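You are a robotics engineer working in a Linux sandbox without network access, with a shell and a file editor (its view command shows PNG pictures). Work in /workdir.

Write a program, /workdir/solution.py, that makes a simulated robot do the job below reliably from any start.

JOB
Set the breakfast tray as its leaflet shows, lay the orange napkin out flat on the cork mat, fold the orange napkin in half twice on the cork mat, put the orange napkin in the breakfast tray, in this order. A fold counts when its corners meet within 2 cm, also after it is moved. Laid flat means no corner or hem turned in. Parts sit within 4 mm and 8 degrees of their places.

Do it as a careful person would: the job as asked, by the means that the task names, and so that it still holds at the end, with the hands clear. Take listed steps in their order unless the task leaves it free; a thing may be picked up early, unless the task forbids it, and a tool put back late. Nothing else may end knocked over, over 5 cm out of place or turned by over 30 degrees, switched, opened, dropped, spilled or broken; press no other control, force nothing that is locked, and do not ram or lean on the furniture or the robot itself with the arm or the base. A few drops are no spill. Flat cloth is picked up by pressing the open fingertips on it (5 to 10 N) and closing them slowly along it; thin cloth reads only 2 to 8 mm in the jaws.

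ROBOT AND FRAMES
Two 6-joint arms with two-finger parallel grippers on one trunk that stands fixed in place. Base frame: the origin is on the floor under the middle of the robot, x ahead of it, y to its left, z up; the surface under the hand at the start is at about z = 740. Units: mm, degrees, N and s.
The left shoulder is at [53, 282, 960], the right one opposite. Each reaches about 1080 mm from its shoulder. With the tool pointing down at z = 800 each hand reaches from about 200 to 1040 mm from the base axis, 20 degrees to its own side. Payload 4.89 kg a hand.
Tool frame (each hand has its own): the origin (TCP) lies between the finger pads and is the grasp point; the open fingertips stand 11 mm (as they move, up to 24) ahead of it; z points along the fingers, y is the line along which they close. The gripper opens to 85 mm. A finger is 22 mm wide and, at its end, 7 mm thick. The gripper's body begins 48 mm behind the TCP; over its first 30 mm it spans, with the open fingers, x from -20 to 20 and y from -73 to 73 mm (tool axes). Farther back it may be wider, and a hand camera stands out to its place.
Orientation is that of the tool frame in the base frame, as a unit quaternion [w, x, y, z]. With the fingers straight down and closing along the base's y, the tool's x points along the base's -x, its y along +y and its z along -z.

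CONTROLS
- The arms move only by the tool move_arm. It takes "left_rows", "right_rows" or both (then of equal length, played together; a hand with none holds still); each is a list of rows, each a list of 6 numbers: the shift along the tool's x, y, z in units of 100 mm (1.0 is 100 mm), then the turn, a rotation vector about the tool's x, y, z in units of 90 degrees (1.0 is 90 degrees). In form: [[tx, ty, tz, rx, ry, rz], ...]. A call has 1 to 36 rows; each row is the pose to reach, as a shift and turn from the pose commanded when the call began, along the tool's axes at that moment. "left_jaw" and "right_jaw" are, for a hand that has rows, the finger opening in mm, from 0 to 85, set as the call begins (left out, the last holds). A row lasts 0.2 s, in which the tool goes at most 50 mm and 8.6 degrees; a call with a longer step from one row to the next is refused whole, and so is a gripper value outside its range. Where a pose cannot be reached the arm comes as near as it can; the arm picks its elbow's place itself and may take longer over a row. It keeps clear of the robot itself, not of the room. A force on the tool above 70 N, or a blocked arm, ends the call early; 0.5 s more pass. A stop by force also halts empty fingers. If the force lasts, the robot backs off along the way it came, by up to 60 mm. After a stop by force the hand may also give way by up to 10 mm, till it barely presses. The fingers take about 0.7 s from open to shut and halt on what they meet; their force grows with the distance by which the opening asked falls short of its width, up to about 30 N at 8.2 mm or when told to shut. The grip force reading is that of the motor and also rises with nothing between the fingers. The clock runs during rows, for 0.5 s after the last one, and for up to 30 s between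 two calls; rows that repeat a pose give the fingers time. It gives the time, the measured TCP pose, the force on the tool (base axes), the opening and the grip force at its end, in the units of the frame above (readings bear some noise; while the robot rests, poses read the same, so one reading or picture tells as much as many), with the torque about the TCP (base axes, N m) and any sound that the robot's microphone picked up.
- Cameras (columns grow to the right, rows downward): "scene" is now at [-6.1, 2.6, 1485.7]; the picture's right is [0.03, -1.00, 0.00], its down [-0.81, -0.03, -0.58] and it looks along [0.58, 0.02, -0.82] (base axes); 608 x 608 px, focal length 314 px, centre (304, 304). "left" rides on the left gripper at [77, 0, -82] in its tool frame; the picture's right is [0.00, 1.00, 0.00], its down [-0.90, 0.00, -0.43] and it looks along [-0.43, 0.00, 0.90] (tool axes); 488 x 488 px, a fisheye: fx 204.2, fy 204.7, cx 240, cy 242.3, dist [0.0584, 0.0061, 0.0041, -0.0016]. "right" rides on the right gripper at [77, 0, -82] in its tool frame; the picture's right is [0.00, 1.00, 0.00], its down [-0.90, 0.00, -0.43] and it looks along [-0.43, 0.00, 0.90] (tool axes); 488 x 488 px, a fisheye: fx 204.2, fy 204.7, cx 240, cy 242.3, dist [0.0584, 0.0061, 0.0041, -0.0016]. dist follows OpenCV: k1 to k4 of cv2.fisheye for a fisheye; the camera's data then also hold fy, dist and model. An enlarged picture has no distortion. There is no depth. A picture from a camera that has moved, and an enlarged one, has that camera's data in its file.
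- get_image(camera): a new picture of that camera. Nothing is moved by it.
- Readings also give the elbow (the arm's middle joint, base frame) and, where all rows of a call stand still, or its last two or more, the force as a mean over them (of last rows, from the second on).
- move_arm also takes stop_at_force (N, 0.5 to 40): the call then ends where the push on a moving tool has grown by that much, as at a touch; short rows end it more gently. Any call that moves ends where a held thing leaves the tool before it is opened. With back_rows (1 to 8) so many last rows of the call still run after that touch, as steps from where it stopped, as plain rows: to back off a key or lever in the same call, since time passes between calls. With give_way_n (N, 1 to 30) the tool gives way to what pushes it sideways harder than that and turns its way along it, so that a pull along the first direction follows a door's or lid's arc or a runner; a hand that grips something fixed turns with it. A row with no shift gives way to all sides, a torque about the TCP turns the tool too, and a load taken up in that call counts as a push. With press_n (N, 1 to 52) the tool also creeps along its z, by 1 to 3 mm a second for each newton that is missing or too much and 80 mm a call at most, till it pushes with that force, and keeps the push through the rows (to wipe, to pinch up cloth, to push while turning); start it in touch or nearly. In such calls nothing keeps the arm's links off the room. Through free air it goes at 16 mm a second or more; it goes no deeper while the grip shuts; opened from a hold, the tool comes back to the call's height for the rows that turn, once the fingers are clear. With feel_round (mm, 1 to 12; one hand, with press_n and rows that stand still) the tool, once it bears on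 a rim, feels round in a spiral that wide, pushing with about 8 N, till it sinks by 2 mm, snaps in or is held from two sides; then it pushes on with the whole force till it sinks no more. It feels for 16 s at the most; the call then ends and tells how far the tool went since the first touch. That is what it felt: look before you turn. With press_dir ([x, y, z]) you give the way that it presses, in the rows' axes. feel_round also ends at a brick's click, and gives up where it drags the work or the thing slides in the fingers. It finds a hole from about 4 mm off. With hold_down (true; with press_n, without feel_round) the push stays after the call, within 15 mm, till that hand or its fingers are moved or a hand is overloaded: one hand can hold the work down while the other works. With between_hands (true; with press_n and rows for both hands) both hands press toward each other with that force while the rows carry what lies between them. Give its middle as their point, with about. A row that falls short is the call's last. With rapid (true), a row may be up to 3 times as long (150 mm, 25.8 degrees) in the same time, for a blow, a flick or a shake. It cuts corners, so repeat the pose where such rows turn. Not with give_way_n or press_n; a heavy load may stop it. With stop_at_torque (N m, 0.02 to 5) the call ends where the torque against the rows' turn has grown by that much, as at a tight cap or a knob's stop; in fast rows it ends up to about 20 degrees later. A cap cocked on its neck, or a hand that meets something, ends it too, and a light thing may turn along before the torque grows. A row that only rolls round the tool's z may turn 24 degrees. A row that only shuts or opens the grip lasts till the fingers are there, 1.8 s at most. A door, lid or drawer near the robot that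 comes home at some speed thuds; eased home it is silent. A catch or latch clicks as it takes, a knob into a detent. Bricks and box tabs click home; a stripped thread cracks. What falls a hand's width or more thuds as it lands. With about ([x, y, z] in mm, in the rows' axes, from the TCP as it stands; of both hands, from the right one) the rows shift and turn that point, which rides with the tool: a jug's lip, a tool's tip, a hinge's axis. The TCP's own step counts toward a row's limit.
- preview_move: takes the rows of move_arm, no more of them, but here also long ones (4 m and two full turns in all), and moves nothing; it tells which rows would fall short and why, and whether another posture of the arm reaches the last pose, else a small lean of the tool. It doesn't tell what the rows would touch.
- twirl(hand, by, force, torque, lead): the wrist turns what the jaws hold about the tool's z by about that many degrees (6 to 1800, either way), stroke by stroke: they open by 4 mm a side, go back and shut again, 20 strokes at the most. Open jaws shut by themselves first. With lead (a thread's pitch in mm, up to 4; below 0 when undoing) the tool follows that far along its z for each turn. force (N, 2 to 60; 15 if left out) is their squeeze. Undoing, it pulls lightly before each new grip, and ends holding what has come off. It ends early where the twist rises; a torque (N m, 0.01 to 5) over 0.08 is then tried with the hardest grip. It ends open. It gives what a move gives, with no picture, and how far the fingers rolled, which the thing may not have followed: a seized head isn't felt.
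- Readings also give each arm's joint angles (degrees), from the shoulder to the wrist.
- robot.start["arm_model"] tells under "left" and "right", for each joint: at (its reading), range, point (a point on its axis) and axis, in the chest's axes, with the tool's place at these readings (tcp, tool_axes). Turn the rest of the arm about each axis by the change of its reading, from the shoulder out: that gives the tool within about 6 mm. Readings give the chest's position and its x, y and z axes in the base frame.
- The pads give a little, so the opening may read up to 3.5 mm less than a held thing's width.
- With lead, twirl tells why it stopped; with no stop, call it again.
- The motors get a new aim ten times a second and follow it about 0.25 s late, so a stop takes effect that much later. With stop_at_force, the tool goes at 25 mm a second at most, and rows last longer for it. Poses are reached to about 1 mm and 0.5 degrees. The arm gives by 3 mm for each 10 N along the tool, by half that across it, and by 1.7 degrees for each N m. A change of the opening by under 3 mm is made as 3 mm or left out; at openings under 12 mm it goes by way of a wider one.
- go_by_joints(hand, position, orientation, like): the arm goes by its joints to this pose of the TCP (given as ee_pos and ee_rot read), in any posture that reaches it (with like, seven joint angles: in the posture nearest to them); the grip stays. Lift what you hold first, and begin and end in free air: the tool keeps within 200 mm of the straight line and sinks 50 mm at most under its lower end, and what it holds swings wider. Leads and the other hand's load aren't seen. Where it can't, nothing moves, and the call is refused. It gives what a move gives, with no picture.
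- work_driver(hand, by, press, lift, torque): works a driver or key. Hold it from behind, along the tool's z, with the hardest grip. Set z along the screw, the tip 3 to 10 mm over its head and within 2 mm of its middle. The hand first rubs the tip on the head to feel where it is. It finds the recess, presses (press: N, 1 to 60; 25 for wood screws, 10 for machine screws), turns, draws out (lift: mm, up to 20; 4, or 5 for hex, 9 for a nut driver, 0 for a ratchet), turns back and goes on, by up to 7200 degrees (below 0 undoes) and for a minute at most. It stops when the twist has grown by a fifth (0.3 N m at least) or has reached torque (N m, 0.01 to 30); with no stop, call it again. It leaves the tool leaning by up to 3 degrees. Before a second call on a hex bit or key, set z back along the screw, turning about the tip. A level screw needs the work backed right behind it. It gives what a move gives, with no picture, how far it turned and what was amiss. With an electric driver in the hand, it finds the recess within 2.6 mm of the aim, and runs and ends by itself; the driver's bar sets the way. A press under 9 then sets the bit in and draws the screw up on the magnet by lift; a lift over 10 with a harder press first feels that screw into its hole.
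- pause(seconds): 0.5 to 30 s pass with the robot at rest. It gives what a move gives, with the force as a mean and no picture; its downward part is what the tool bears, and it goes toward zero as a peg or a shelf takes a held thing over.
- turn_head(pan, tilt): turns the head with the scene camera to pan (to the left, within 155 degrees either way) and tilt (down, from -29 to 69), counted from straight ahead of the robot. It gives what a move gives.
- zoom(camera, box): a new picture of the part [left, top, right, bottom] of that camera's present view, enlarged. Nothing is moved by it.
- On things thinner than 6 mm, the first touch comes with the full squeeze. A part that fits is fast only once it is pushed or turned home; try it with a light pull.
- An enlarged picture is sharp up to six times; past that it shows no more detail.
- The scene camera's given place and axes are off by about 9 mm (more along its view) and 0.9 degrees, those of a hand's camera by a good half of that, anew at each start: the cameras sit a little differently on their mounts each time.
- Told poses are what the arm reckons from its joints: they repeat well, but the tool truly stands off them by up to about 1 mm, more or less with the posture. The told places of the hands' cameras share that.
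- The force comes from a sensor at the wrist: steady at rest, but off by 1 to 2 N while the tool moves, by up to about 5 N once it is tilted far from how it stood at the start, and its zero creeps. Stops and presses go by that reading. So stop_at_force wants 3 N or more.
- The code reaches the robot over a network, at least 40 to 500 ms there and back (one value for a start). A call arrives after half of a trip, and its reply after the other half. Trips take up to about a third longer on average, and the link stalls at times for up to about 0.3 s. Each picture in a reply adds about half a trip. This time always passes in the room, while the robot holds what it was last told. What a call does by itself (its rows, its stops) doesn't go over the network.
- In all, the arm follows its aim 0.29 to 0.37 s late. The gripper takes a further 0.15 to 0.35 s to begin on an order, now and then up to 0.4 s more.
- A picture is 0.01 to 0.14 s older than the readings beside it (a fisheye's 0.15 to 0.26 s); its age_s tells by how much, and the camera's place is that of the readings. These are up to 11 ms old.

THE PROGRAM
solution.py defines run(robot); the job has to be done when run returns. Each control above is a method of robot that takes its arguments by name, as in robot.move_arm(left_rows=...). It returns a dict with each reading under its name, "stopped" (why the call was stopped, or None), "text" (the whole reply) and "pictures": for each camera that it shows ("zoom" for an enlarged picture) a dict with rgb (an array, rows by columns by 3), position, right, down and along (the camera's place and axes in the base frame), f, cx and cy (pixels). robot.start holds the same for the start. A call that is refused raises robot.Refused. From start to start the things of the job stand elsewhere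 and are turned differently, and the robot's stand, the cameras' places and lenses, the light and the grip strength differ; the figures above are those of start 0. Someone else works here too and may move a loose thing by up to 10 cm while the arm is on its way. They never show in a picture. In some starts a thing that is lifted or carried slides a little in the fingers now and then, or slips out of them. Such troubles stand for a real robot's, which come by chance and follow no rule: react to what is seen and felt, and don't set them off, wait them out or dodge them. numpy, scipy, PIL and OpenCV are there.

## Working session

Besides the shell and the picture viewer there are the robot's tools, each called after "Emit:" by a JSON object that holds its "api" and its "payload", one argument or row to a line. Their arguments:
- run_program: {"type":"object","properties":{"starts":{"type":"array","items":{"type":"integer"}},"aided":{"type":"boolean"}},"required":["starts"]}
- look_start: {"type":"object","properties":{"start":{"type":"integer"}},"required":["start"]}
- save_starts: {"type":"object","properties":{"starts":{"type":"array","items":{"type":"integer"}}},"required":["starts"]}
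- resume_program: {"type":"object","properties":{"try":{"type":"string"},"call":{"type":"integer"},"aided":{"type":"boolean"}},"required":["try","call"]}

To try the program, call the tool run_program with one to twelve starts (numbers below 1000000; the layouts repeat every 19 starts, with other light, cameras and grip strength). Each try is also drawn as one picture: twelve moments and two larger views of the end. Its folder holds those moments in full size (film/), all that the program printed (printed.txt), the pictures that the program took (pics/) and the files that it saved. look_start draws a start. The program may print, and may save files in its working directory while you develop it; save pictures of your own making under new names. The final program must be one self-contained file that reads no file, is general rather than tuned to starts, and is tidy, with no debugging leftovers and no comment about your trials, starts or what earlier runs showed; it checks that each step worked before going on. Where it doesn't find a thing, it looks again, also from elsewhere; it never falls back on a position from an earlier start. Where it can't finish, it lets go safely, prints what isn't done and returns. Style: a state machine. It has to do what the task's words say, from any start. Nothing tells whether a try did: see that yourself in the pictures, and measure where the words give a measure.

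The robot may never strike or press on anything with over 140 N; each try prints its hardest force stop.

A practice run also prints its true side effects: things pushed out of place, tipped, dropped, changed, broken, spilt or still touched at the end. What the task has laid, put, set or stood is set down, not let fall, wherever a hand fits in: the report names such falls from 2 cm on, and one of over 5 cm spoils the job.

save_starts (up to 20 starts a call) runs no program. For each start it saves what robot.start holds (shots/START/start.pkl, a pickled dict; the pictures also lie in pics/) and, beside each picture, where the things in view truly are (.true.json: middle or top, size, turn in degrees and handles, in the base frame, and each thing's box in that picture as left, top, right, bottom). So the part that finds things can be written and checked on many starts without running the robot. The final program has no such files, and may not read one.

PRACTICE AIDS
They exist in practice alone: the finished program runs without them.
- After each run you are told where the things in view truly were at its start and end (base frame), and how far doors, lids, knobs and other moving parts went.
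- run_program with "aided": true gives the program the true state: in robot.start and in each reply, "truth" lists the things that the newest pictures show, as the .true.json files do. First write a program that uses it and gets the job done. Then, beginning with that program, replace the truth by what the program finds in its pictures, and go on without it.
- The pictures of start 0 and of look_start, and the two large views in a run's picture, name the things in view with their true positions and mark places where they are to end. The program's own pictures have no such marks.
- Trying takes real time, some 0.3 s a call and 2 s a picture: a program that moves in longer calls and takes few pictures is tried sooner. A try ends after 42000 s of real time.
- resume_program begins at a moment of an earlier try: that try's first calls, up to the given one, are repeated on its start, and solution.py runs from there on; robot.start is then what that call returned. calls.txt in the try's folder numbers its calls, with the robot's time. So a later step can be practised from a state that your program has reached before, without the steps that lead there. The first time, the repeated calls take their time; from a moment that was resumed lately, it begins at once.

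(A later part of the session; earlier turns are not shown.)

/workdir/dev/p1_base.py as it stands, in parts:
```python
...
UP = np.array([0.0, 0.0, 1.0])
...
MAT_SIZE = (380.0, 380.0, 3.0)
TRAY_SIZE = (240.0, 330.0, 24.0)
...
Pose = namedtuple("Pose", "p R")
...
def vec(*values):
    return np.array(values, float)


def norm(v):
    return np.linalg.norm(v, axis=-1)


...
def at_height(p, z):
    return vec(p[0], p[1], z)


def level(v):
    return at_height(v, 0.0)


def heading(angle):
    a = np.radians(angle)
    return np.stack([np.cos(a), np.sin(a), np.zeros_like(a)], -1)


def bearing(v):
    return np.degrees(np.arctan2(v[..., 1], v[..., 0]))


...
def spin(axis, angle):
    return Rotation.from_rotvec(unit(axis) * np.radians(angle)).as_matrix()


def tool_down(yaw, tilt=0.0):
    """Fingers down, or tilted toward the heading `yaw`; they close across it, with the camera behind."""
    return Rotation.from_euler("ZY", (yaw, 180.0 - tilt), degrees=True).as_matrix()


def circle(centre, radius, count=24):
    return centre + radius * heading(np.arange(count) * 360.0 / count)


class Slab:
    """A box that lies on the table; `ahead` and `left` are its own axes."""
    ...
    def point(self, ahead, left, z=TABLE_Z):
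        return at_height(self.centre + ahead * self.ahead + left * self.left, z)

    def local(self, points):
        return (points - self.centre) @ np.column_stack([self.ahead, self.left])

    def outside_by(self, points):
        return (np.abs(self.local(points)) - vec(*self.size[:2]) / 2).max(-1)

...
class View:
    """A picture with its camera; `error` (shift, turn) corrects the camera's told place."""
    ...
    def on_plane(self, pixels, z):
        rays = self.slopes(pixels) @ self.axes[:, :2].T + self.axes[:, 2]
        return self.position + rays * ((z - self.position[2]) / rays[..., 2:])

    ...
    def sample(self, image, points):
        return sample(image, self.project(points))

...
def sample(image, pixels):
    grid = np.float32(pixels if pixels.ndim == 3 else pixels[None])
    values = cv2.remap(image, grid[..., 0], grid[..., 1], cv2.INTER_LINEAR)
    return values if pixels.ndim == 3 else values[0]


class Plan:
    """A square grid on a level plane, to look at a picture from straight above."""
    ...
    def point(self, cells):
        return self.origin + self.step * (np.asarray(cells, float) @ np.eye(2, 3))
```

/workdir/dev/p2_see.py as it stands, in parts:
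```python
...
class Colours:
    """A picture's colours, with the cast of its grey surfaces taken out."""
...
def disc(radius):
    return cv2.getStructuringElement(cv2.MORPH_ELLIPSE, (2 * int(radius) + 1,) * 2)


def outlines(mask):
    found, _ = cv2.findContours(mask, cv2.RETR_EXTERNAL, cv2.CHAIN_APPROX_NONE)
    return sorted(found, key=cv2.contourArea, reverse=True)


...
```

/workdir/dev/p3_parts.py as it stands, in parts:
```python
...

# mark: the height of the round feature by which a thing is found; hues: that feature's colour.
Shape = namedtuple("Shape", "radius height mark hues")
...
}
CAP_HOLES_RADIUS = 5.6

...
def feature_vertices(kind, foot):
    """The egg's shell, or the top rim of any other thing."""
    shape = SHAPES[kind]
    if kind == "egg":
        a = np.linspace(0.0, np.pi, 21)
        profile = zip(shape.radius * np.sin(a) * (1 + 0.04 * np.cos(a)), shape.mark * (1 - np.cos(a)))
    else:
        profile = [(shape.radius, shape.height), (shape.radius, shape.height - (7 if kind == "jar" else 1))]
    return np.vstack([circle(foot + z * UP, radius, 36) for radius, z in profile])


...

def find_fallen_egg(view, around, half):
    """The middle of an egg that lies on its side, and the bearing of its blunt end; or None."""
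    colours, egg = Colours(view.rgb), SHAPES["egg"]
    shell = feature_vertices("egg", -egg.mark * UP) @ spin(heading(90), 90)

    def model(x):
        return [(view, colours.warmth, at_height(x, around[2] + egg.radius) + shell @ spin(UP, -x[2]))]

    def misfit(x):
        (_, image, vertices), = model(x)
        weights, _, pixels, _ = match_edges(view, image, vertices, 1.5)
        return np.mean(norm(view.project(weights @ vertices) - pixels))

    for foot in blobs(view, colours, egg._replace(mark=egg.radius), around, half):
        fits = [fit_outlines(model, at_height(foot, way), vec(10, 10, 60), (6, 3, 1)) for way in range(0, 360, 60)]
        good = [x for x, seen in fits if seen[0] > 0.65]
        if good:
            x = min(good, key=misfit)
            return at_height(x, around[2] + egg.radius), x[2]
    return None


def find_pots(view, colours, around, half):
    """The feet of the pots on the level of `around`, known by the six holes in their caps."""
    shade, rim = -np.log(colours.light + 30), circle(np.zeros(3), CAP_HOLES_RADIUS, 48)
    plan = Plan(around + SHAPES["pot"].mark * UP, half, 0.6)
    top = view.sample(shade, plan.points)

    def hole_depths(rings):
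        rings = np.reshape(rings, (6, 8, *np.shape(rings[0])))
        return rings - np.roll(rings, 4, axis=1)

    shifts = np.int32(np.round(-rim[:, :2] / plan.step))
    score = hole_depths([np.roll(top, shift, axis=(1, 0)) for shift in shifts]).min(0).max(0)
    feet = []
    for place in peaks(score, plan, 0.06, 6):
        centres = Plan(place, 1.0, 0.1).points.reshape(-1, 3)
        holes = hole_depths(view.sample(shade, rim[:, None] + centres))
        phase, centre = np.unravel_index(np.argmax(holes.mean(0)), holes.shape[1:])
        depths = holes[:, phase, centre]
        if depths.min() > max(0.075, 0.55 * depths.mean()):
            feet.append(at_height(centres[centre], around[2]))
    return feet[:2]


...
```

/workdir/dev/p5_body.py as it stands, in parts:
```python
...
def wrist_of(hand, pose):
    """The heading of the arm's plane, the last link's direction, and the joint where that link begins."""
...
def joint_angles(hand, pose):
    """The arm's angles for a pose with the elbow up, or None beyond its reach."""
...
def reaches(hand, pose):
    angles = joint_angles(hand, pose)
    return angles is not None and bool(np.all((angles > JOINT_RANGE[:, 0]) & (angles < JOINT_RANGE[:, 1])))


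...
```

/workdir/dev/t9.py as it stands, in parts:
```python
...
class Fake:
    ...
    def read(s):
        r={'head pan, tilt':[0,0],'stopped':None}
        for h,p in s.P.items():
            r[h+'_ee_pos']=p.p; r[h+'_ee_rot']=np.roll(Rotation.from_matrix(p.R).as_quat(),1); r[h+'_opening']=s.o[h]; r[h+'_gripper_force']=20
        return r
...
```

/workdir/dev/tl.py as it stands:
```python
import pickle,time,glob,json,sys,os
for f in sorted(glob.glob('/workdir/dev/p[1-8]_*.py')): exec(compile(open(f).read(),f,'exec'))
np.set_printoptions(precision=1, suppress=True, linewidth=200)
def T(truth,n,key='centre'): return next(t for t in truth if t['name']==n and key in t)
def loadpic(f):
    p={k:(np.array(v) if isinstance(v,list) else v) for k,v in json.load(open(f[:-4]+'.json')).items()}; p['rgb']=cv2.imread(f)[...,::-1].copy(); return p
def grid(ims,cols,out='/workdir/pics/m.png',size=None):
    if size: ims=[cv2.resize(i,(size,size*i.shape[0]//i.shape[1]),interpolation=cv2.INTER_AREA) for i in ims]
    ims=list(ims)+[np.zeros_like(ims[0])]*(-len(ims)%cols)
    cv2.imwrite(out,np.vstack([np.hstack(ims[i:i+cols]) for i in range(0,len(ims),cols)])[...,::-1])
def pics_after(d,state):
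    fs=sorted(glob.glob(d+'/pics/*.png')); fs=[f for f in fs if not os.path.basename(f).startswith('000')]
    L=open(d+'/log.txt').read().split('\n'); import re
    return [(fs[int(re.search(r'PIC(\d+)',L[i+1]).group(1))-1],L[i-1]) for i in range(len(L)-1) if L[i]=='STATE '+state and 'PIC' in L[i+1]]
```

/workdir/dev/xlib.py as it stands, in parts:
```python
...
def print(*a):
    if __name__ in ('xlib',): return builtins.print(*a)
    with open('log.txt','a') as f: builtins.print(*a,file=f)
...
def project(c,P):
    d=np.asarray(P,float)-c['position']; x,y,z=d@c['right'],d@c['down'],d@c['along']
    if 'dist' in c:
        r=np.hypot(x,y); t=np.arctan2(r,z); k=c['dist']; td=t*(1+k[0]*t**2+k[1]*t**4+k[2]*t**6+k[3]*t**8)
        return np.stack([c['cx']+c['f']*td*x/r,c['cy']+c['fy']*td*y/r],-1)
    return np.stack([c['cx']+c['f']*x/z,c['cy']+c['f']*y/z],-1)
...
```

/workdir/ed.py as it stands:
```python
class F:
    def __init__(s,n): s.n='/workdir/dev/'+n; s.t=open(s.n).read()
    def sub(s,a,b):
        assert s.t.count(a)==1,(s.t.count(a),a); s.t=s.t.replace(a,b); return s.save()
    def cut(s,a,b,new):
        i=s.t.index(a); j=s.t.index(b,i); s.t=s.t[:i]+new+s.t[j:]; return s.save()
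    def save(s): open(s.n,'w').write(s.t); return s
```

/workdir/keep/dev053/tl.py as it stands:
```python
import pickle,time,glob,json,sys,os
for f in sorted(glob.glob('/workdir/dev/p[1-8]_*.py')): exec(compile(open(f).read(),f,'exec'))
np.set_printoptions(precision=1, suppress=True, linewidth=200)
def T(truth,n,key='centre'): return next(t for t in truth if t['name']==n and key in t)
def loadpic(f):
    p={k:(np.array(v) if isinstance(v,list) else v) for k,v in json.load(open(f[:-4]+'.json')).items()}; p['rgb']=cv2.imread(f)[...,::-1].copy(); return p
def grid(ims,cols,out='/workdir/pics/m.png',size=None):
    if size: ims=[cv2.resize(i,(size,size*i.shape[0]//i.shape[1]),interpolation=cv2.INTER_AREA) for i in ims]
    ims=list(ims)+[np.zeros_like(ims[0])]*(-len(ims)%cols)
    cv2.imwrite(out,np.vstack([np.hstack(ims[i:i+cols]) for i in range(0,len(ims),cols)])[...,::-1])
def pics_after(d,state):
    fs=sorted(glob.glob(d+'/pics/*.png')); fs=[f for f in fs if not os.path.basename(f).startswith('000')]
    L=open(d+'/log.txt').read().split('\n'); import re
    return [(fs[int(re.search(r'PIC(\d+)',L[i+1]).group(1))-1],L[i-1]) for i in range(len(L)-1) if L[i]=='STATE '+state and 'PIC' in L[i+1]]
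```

View /workdir/pics/m.png

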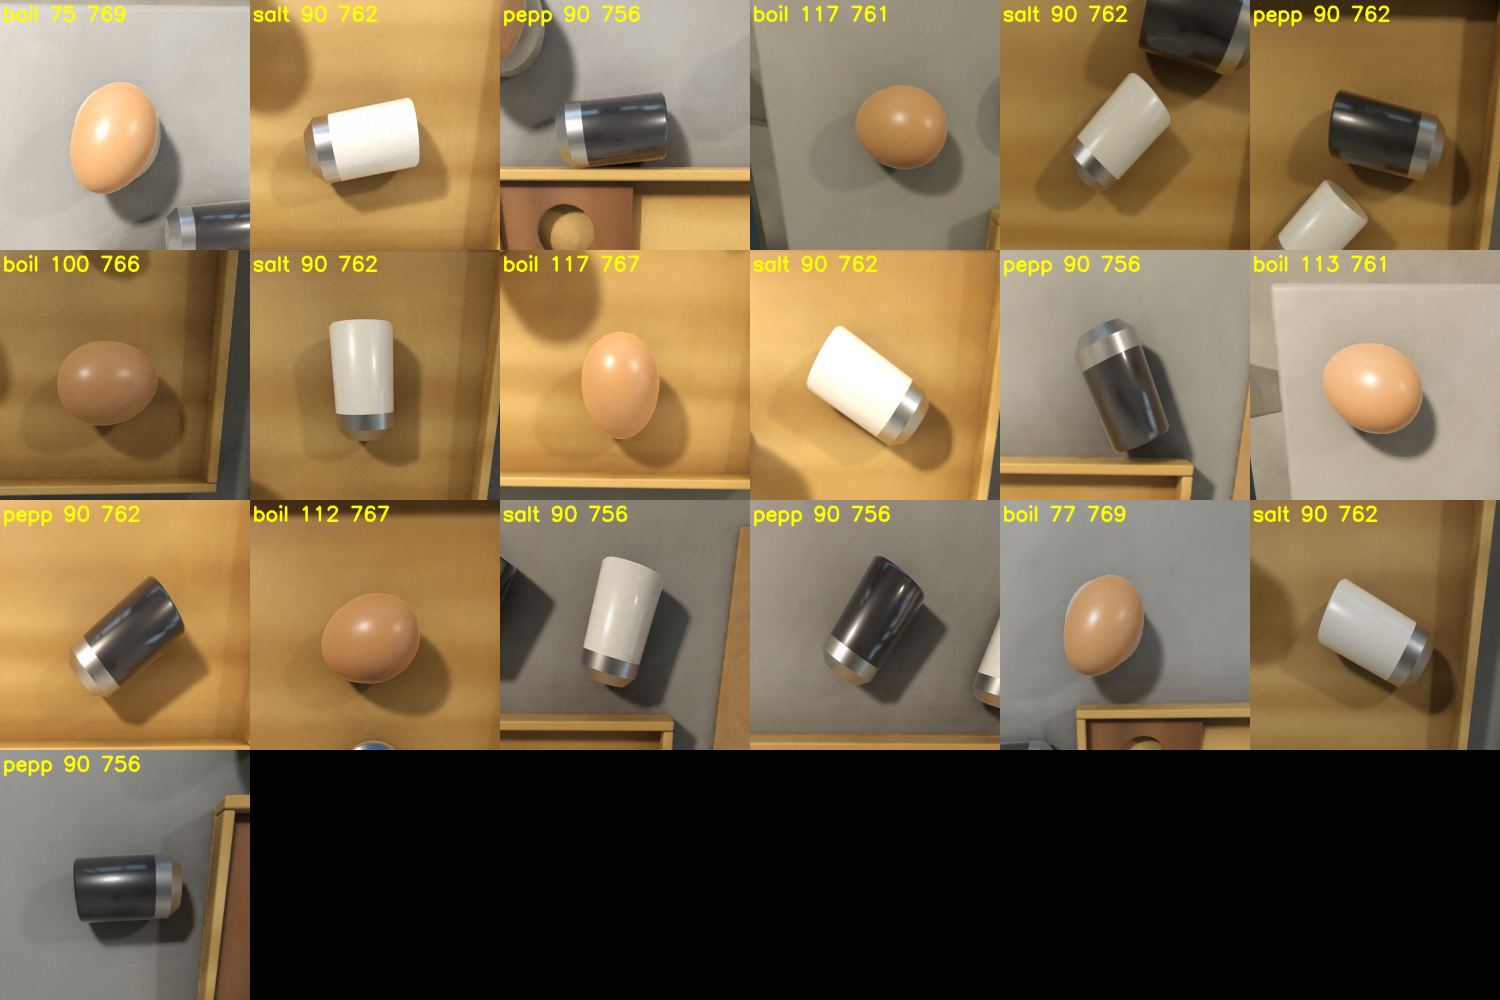

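```bash
cd /workdir && python3 - <<'E'
from ed import F
f=F('p3_parts.py')
f.cut('# mark: the height','CAP_HOLES_RADIUS','''# mark: the height of the round feature by which a thing is found; hues: that feature's colour;
# profile: (radius, height) along its body; pitch: how far its top points down when it lies on its side.
Shape = namedtuple("Shape", "radius height mark hues profile pitch")
EGG_PROFILE = [(20.4 * np.sin(a) * (1 + 0.04 * np.cos(a)), 27.0 * (1 - np.cos(a))) for a in np.linspace(0, np.pi, 21)]
SHAPES = {
    "cup": Shape(24.0, 46.0, 46.0, (195, 235, 0.35), ((21, 0), (21, 3), (8, 8), (8, 14), (20, 26), (24, 46)), -4),
    "egg": Shape(20.4, 54.0, 27.0, (19, 31.5, 0.25), EGG_PROFILE, 22),
    "jar": Shape(19.5, 45.0, 45.0, (43, 58, 0.3), ((19, 0), (19.5, 45)), 0),
    "pot": Shape(16.0, 56.0, 56.0, None, ((16, 0), (16, 50), (11, 56)), 0),
}
''')
f.cut('    if kind == "egg":\n        a = np','    return np.vstack([circle(foot','''    rim = [(shape.radius, shape.height), (shape.radius, shape.height - (7 if kind == "jar" else 1))]
    profile = shape.profile if kind == "egg" else rim
''')
f.cut('def find_fallen_egg','def find_pots','''def silhouette(view, shape, middle, way, count=60):
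    """The outline of a thing that lies with its foot toward the bearing `way`, as seen on its middle's level.

    Gives the outline's offsets from the middle, and the bearings of its normals.
    """
    rings = np.array([circle((z - shape.height / 2) * UP, radius) for radius, z in shape.profile])
    rings = middle + rings @ spin(heading(90), 90 + shape.pitch) @ spin(UP, -way)
    seen = view.on_plane(view.project(rings), middle[2]) - middle
    mask = np.zeros((401, 401), np.uint8)
    for pair in zip(seen, seen[1:]):
        cv2.fillConvexPoly(mask, cv2.convexHull(np.int32(np.round(4 * np.vstack(pair)[:, :2] + 200))), 1)
    outline = outlines(mask)[0][:, 0] / 4 - 50
    marks = np.arange(count) * len(outline) // count
    return outline[marks], bearing(outline[(marks + 6) % len(outline)] - outline[marks - 6]) + 90


def find_fallen(view, kind, around, half, block=25):
    """The best match for a thing on its side near `around`: (share of its outline seen, middle, way of its foot)."""
    shape, margin = SHAPES[kind], block + 51
    plan = Plan(around + shape.radius * UP, half + margin)
    top = np.log(view.sample(Colours(view.rgb).image, plan.points) + 20)
    slopes = np.stack(np.gradient(top, axis=(1, 0)), -1)
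    steep = [norm(slopes @ heading(turn)[:2]) for turn in range(0, 180, 15)]
    edges = [cv2.blur(cv2.dilate(np.clip((steep[k] - steep[k - 6]) / 0.04, 0, 1), disc(1)), (2, 2)) for k in range(12)]

    def match(cell, way):
        offsets, normals = silhouette(view, shape, plan.point(cell), way)
        score = np.mean([edges[int(round(normal / 15)) % 12][y:y + 2 * block + 1, x:x + 2 * block + 1]
                         for (x, y), normal in zip(np.int32(np.round(offsets + cell - block)), normals)], axis=0)
        _, best, _, shift = cv2.minMaxLoc(score)
        return best, plan.point(cell + np.subtract(shift, block)), way

    cells = margin + np.linspace(block, 2 * half - block, -(-half // block)).astype(int)
    options = itertools.product(np.array(list(itertools.product(cells, cells))), range(0, 360, 10))
    return max(itertools.starmap(match, options), key=lambda option: option[0])


''')
E
cat > dev/t16.py <<'E'
exec(open('/workdir/dev/tl.py').read())
K={'egg ':'cup','boil':'egg','litt':'jar','salt':'pot','pepp':'pot'}
ims=[]
for f in sorted(sum([glob.glob('/workdir/runs/%s_*/data.pkl'%r) for r in sys.argv[1:]],[])):
    D=pickle.load(open(f,'rb'))
    for p,t in D['close']:
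        v=View(p,D['err']); k=K[t['name'][:4]]; c=vec(*t['centre']); t0=time.time()
        z=746 if Slab(TRAY_SIZE,*D['tray']).outside_by(c)<0 else 740
        s,m,w=find_fallen(v,k,at_height(c,z),25)
        print(f[-18:-9],t['name'][:4],t['tilt'],'%.2f'%s,m-c,w,'%.1fs'%(time.time()-t0))
        if t['tilt']>20:
            im=p['rgb'].copy(); o,_=silhouette(v,SHAPES[k],m,w)
            for q in v.project(m+o@np.eye(2,3)): cv2.circle(im,np.int32(q),3,(0,255,0),-1)
            cv2.line(im,*np.int32(v.project(np.array([m,m+40*heading(w)]))),(255,0,0),4); ims.append(im)
grid(ims,7,size=210)
E
python3 dev/t16.py 054
```

```text
_start100 egg  0 0.76 [0. 2. 1.] 350 0.1s
_start100 boil 75 1.00 [ 0.   0.  -8.6] 150 0.1s
_start100 salt 90 1.00 [0. 0. 0.] 100 0.1s
_start100 pepp 90 0.98 [2. 1. 0.] 100 0.1s
_start104 egg  0 0.79 [13.  8.  1.] 300 0.1s
_start104 boil 117 1.00 [ 1.   0.  -0.6] 80 0.1s
_start104 salt 90 0.97 [ 0. -1.  0.] 130 0.1s
_start104 pepp 90 0.99 [1. 0. 0.] 260 0.1s
4_start95 egg  0 0.81 [21.  1.  1.] 0 0.1s
4_start95 boil 100 0.99 [ 1.  -3.   0.4] 100 0.1s
4_start95 salt 90 0.99 [1. 1. 0.] 180 0.1s
4_start95 pepp 0 0.90 [ 20.  25. -12.] 230 0.1s
4_start96 egg  0 0.70 [-1. -2.  1.] 70 0.1s
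4_start96 boil 117 0.97 [-1.   1.  -0.6] 180 0.1s
4_start96 salt 90 0.98 [2. 0. 0.] 230 0.1s
4_start96 pepp 90 0.98 [0. 1. 0.] 20 0.1s
4_start97 egg  0 0.71 [1. 2. 1.] 20 0.1s
4_start97 boil 113 1.00 [ 1.   2.  -0.6] 70 0.1s
4_start97 salt 0 0.75 [ 10.   8. -12.] 50 0.1s
4_start97 pepp 90 0.97 [1. 1. 0.] 130 0.1s
4_start98 egg  0 0.82 [5. 6. 1.] 350 0.1s
4_start98 boil 112 0.99 [-2.   2.  -0.6] 100 0.1s
4_start98 salt 90 0.96 [-2.  0.  0.] 160 0.1s
4_start98 pepp 90 0.98 [-1.  1.  0.] 140 0.1s
4_start99 egg  0 0.73 [1. 6. 1.] 340 0.1s
4_start99 boil 77 0.99 [-1.   1.  -8.6] 320 0.1s
4_start99 salt 90 0.99 [1. 1. 0.] 240 0.1s
4_start99 pepp 90 1.00 [1. 1. 0.] 270 0.1s
```

View /workdir/pics/m.png

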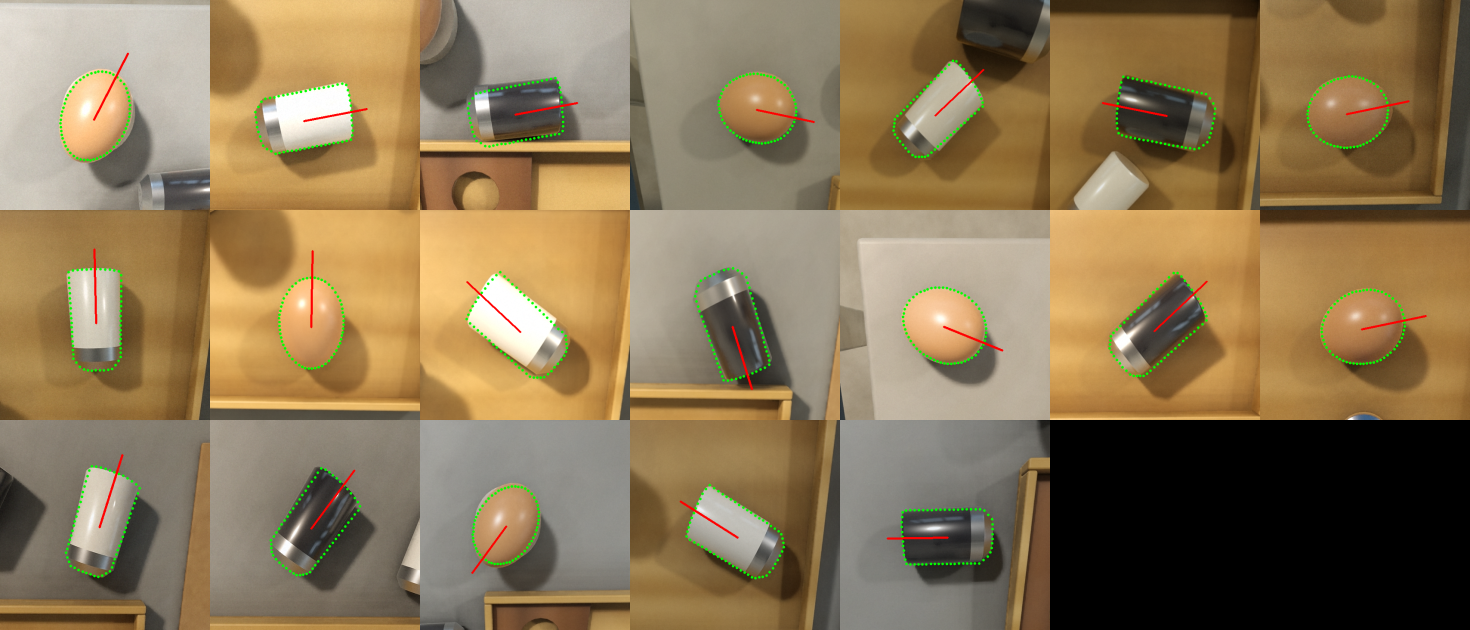

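```bash
cd /workdir && cat > dev/t17.py <<'E'
exec(open('/workdir/dev/tl.py').read())
K={'egg ':'cup','boil':'egg','litt':'jar','salt':'pot','pepp':'pot'}
for f in sorted(sum([glob.glob('/workdir/runs/%s_*/data.pkl'%r) for r in sys.argv[1:]],[])):
    D=pickle.load(open(f,'rb')); T_=[t for t in D['truth'] if t['name'][:4] in K and 'ring' not in t['name'] or t['name']=='egg ring']
    for k in ('pot','egg','jar','cup'):
        o=[]; t0=time.time()
        for p,c in D['tiles'][:5]:
            s,m,w=find_fallen(View(p,D['err']),k,c,125)
            t=min(T_,key=lambda t:norm(level(m-t['centre']))); d=norm(level(m-t['centre']))
            o.append('%.2f %s'%(s,(t['name'][:5]+('L' if t['tilt']>20 else 'U')+'%d'%d) if d<45 else str(Slab(TRAY_SIZE,*D['tray']).local(m).astype(int))))
        print(f[-12:-9],k,' | '.join(o),'%.0fs'%(time.time()-t0))
E
python3 dev/t17.py 054; cat > dev/t18.py <<'E'
exec(open('/workdir/dev/tl.py').read())
for f in sorted(glob.glob('/workdir/runs/054_*/data.pkl')):
    D=pickle.load(open(f,'rb'))
    for p,t in D['close']:
        if t['name'][:4]!='boil' or not 755<t['centre'][2]<763: continue
        v=View(p,D['err']); c=vec(*t['centre']); pl=Plan(c,40,.1); m=v.sample(255*Colours(v.rgb).mask(10,35,.3),pl.points)>127
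        o=outlines(np.uint8(m))[0][:,0]*.1; (x,y),(a,b),an=cv2.fitEllipse(np.float32(o)); q=(o-[x,y]); u=q@heading(an+90)[:2]; w=q@heading(an)[:2]; u-=(u.max()+u.min())/2
        print(t['tilt'],round(np.ptp(u),1),[round(np.ptp(w[abs(u-k)<.3])/2,1) for k in (-23,-18,-12,-6,0,6,12,18,23)])
e=SHAPES['egg']; o,_=silhouette(v,e,c,0,400); u,w=o.T; u-=(u.max()+u.min())/2; print(np.ptp(u),[round(np.ptp(w[abs(u-k)<.4])/2,1) for k in (-23,-18,-12,-6,0,6,12,18,23)])
E
python3 dev/t18.py
```

```text
100 pot 0.90 [-274   59] | 0.98 peppeL1 | 0.82 [-137 -142] | 0.99 peppeL0 | 0.99 salt L2 3s
100 egg 0.97 littlU4 | 1.00 littlU1 | 0.79 [ -91 -136] | 1.00 egg cU4 | 1.00 egg cU5 5s
100 jar 0.90 littlU4 | 0.92 [-272   83] | 0.81 [ -91 -136] | 0.95 egg cU2 | 0.96 egg cU3 3s
100 cup 0.84 [-270   65] | 0.87 [-270   77] | 0.71 [ -92 -138] | 0.80 egg cU15 | 0.80 [-126   38] 3s
104 pot 0.86 [-303   40] | 0.89 egg cU5 | 0.88 [  64 -136] | 0.92 littlU34 | 0.99 salt L2 3s
104 egg 1.00 littlU4 | 1.00 egg cU9 | 0.90 boileL37 | 0.92 [  82 -123] | 0.97 peppeL5 5s
104 jar 0.89 littlU3 | 0.97 egg cU2 | 0.87 [  67 -138] | 0.87 [  83 -128] | 0.97 peppeL3 3s
104 cup 0.78 [-298   44] | 0.82 egg cU12 | 0.76 [ -96 -127] | 0.73 [-121    0] | 0.85 peppeL8 3s
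t95 pot 0.93 [-294   94] | 0.92 [-277   37] | 0.83 [-136 -136] | 0.87 egg cU8 | 0.99 salt L2 3s
t95 egg 1.00 littlU0 | 1.00 littlU6 | 0.82 [ -99 -134] | 1.00 egg cU9 | 1.00 egg cU7 5s
t95 jar 0.93 littlU2 | 0.91 littlU4 | 0.84 [ -92 -132] | 0.97 egg cU6 | 0.97 egg cU6 3s
t95 cup 0.91 [-271   40] | 0.88 [-269   38] | 0.73 [ -91 -131] | 0.85 egg cU5 | 0.86 egg cU5 3s
t96 pot 0.94 peppeL14 | 0.92 [-275   11] | 0.82 [-137 -140] | 0.85 [  88 -129] | 1.00 salt L3 3s
t96 egg 0.88 peppeL11 | 0.94 egg rU9 | 0.75 [-132 -133] | 1.00 egg cU4 | 1.00 egg cU4 5s
t96 jar 0.85 peppeL9 | 0.89 [-268    8] | 0.80 [ -92 -134] | 0.95 egg cU4 | 0.94 egg cU5 3s
t96 cup 0.73 peppeL23 | 0.80 [-269   11] | 0.64 [ -88 -135] | 0.72 egg cU15 | 0.80 boileL13 3s
t97 pot 0.90 egg cU4 | 0.87 [ -88 -150] | 0.81 [-134 -142] | 0.88 [  82 -108] | 0.98 peppeL5 3s
t97 egg 1.00 egg cU15 | 1.00 littlU0 | 0.76 [ -91 -137] | 0.84 [ -90 -126] | 0.88 peppeL9 5s
t97 jar 0.98 egg cU7 | 0.91 littlU3 | 0.80 [ -92 -135] | 0.85 [  77 -103] | 0.89 peppeL17 3s
t97 cup 0.88 egg cU1 | 0.78 [-84 -99] | 0.72 [ -92 -138] | 0.72 [-91 -96] | 0.76 peppeL10 3s
t98 pot 0.98 salt L3 | 0.97 peppeL3 | 0.86 [  87 -146] | 0.88 [  85 -103] | 0.88 egg cU3 3s
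t98 egg 0.94 peppeL19 | 0.92 [-275   25] | 1.00 egg rU6 | 0.87 [  82 -122] | 1.00 egg cU10 5s
t98 jar 0.91 salt L0 | 0.96 [-268   30] | 0.84 egg rU12 | 0.89 [  82 -102] | 0.97 egg cU3 3s
t98 cup 0.81 [-282   63] | 0.84 [-278   36] | 0.80 egg rU23 | 0.76 [-89 -94] | 0.92 egg cU27 3s
t99 pot 0.84 [-304  119] | 0.90 [-274   26] | 0.98 peppeL4 | 0.87 [  81 -109] | 1.00 salt L1 3s
t99 egg 0.94 littlU39 | 1.00 littlU0 | 0.99 boileL39 | 1.00 egg cU5 | 1.00 egg cU4 5s
t99 jar 0.84 [-304   83] | 0.90 [-285   65] | 0.86 boileL32 | 0.96 egg cU5 | 0.96 salt L2 3s
t99 cup 0.77 [-297   84] | 0.79 [-269   66] | 0.85 boileL43 | 0.83 [-125 -115] | 0.76 egg cU15 3s
117 51.0 [np.float64(9.8), np.float64(15.3), np.float64(18.7), np.float64(20.1), np.float64(20.3), np.float64(19.5), np.float64(17.5), np.float64(14.0), np.float64(8.6)]
113 51.3 [np.float64(10.1), np.float64(15.3), np.float64(18.5), np.float64(19.9), np.float64(20.1), np.float64(19.0), np.float64(8.5), np.float64(7.8), np.float64(8.1)]
52.25 [np.float64(10.0), np.float64(14.6), np.float64(18.0), np.float64(19.8), np.float64(20.4), np.float64(20.2), np.float64(18.8), np.float64(15.4), np.float64(10.6)]
```

```bash
cd /workdir; cat > dev/t19.py <<'E'
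exec(open('/workdir/dev/tl.py').read())
M=[(763,125,0),(663,175,0),(613,-25,0),(713,25,0),(813,75,0),(463,125,0),(813,175,0),(663,-486,-45)]
for m in M:
    mat=Slab(MAT_SIZE,*m); tray=Slab(TRAY_SIZE,*mat.point(25,-385)[:2],m[2])
    for tilt in (-60,-72):
        o=[]
        for yaw in range(-180,180,15):
            R=tool_down(m[2]+yaw,tilt); P=Pose(tray.point(0,10,778)-15*R[:,2],R); a=joint_angles('right',P)
            if reaches('right',P) and wrist_of('right',P)[2][2]+960>815: o.append('%d(%d)'%(yaw,a[4]))
        print(m,tilt,*o)
import pickle; s=pickle.load(open('/workdir/shots/0/start.pkl','rb')); print([j['range'] for j in s['arm_model']['right']['joints']] if 'joints' in s['arm_model']['right'] else s['arm_model']['right'])
E
python3 dev/t19.py
```

```text
(763, 125, 0) -60 -150(57) -135(43) -120(33) -105(30) -90(33) -75(40) -60(48) 75(137) 90(144) 105(149) 120(148) 135(140) 150(127) 165(111)
(763, 125, 0) -72 -75(34) -60(44) 90(153)
(663, 175, 0) -60 -150(61) -135(45) -120(34) -105(30) -90(32) -75(38) -60(47) -45(56) -30(65) -15(75) 45(114) 60(123) 75(133) 90(141) 105(148) 120(149) 135(144) 150(133) 165(118)
(663, 175, 0) -72 -75(32) -60(42) -45(53) -30(63) 75(137) 90(148)
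(613, -25, 0) -60 -165(54) -150(39) -135(31) -120(30) -105(35) -90(42) -75(51) -60(60) -45(69) -30(78) -15(87) 0(97) 15(106) 30(115) 45(125) 60(134) 75(142) 90(148) 105(149) 120(144) 135(132) 150(115)
(613, -25, 0) -72 -105(27) -90(37) -75(47) -60(57) -45(67) -30(77) -15(87) 0(97) 15(107) 30(117) 45(128) 60(138) 75(149)
(713, 25, 0) -60 -165(64) -150(47) -135(35) -120(30) -105(31) -90(37) -75(45) -60(54) -45(64) 45(122) 60(132) 75(140) 90(147) 105(149) 120(145) 135(135) 150(120)
(713, 25, 0) -72 -90(30) -75(41) -60(51) 60(136) 75(147)
(813, 75, 0) -60 -165(70) -150(54) -135(40) -120(32) -105(30) -90(34) -75(41) 90(146) 105(149) 120(146) 135(137) 150(123)
(813, 75, 0) -72 -90(25) -75(36)
(463, 125, 0) -60 -105(32) -90(38) -75(45) -60(53) -45(61) -30(70) -15(78) 0(87) 15(95) 30(104) 45(113) 60(122) 75(130) 90(139) 105(146) 120(149) 135(147) 150(137) 165(120)
(463, 125, 0) -72 -90(32) -75(41) -60(50) -45(59) -30(68) -15(77) 0(87) 15(96) 30(105) 45(115) 60(124) 75(134) 90(144) 105(154)
(813, 175, 0) -60 -150(62) -135(47) -120(35) -105(30) -90(31) -75(37) 90(143) 105(149) 120(149) 135(142) 150(130) 165(114)
(813, 175, 0) -72 -75(30)
(663, -486, -45) -60 -180(65) -165(46) -150(33) -135(30) -120(32) -105(39) -90(46) -75(55) -60(63) -45(72) -30(81) -15(90) 0(98) 15(107) 30(116) 45(125) 60(134) 75(142) 90(148) 105(149) 120(143) 135(131) 150(112)
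(663, -486, -45) -72 -105(33) -90(42) -75(52) -60(61) -45(71) -30(80) -15(90) 0(99) 15(109) 30(118) 45(128) 60(139) 75(149)
{'at': [0.56, 15.78, 0.0, 90.02, 105.82, 90.0, 0.58], 'range': [[-170.0, 170.0], [-95.0, 112.0], [0.0, 0.0], [2.0, 164.0], [-66.0, 273.0], [-170.0, 170.0], [-175.0, 175.0]], 'point': [[60.0, -420.0, 0.0], [58.7, -282.0, 0.0], [58.7, -282.0, 0.0], [175.5, -411.9, 409.0], [552.7, -408.2, 302.2], [551.4, -281.2, 302.2], [651.5, -280.2, 202.3]], 'axis': [[0.0, 0.0, 1.0], [-0.0097, 1.0, 0.0], [0.0, 0.0, 0.0], [-0.0097, 1.0, 0.0], [0.0097, -1.0, 0.0], [-1.0, -0.0097, -0.0004], [0.0004, 0.0001, -1.0]], 'slides': [False, False, False, False, False, False, False], 'tcp': [651.5, -280.2, 60.2], 'tool_axes': [[-1.0, 0.0005, -0.0004], [0.0005, 1.0, 0.0001], [0.0004, 0.0001, -1.0]]}
```

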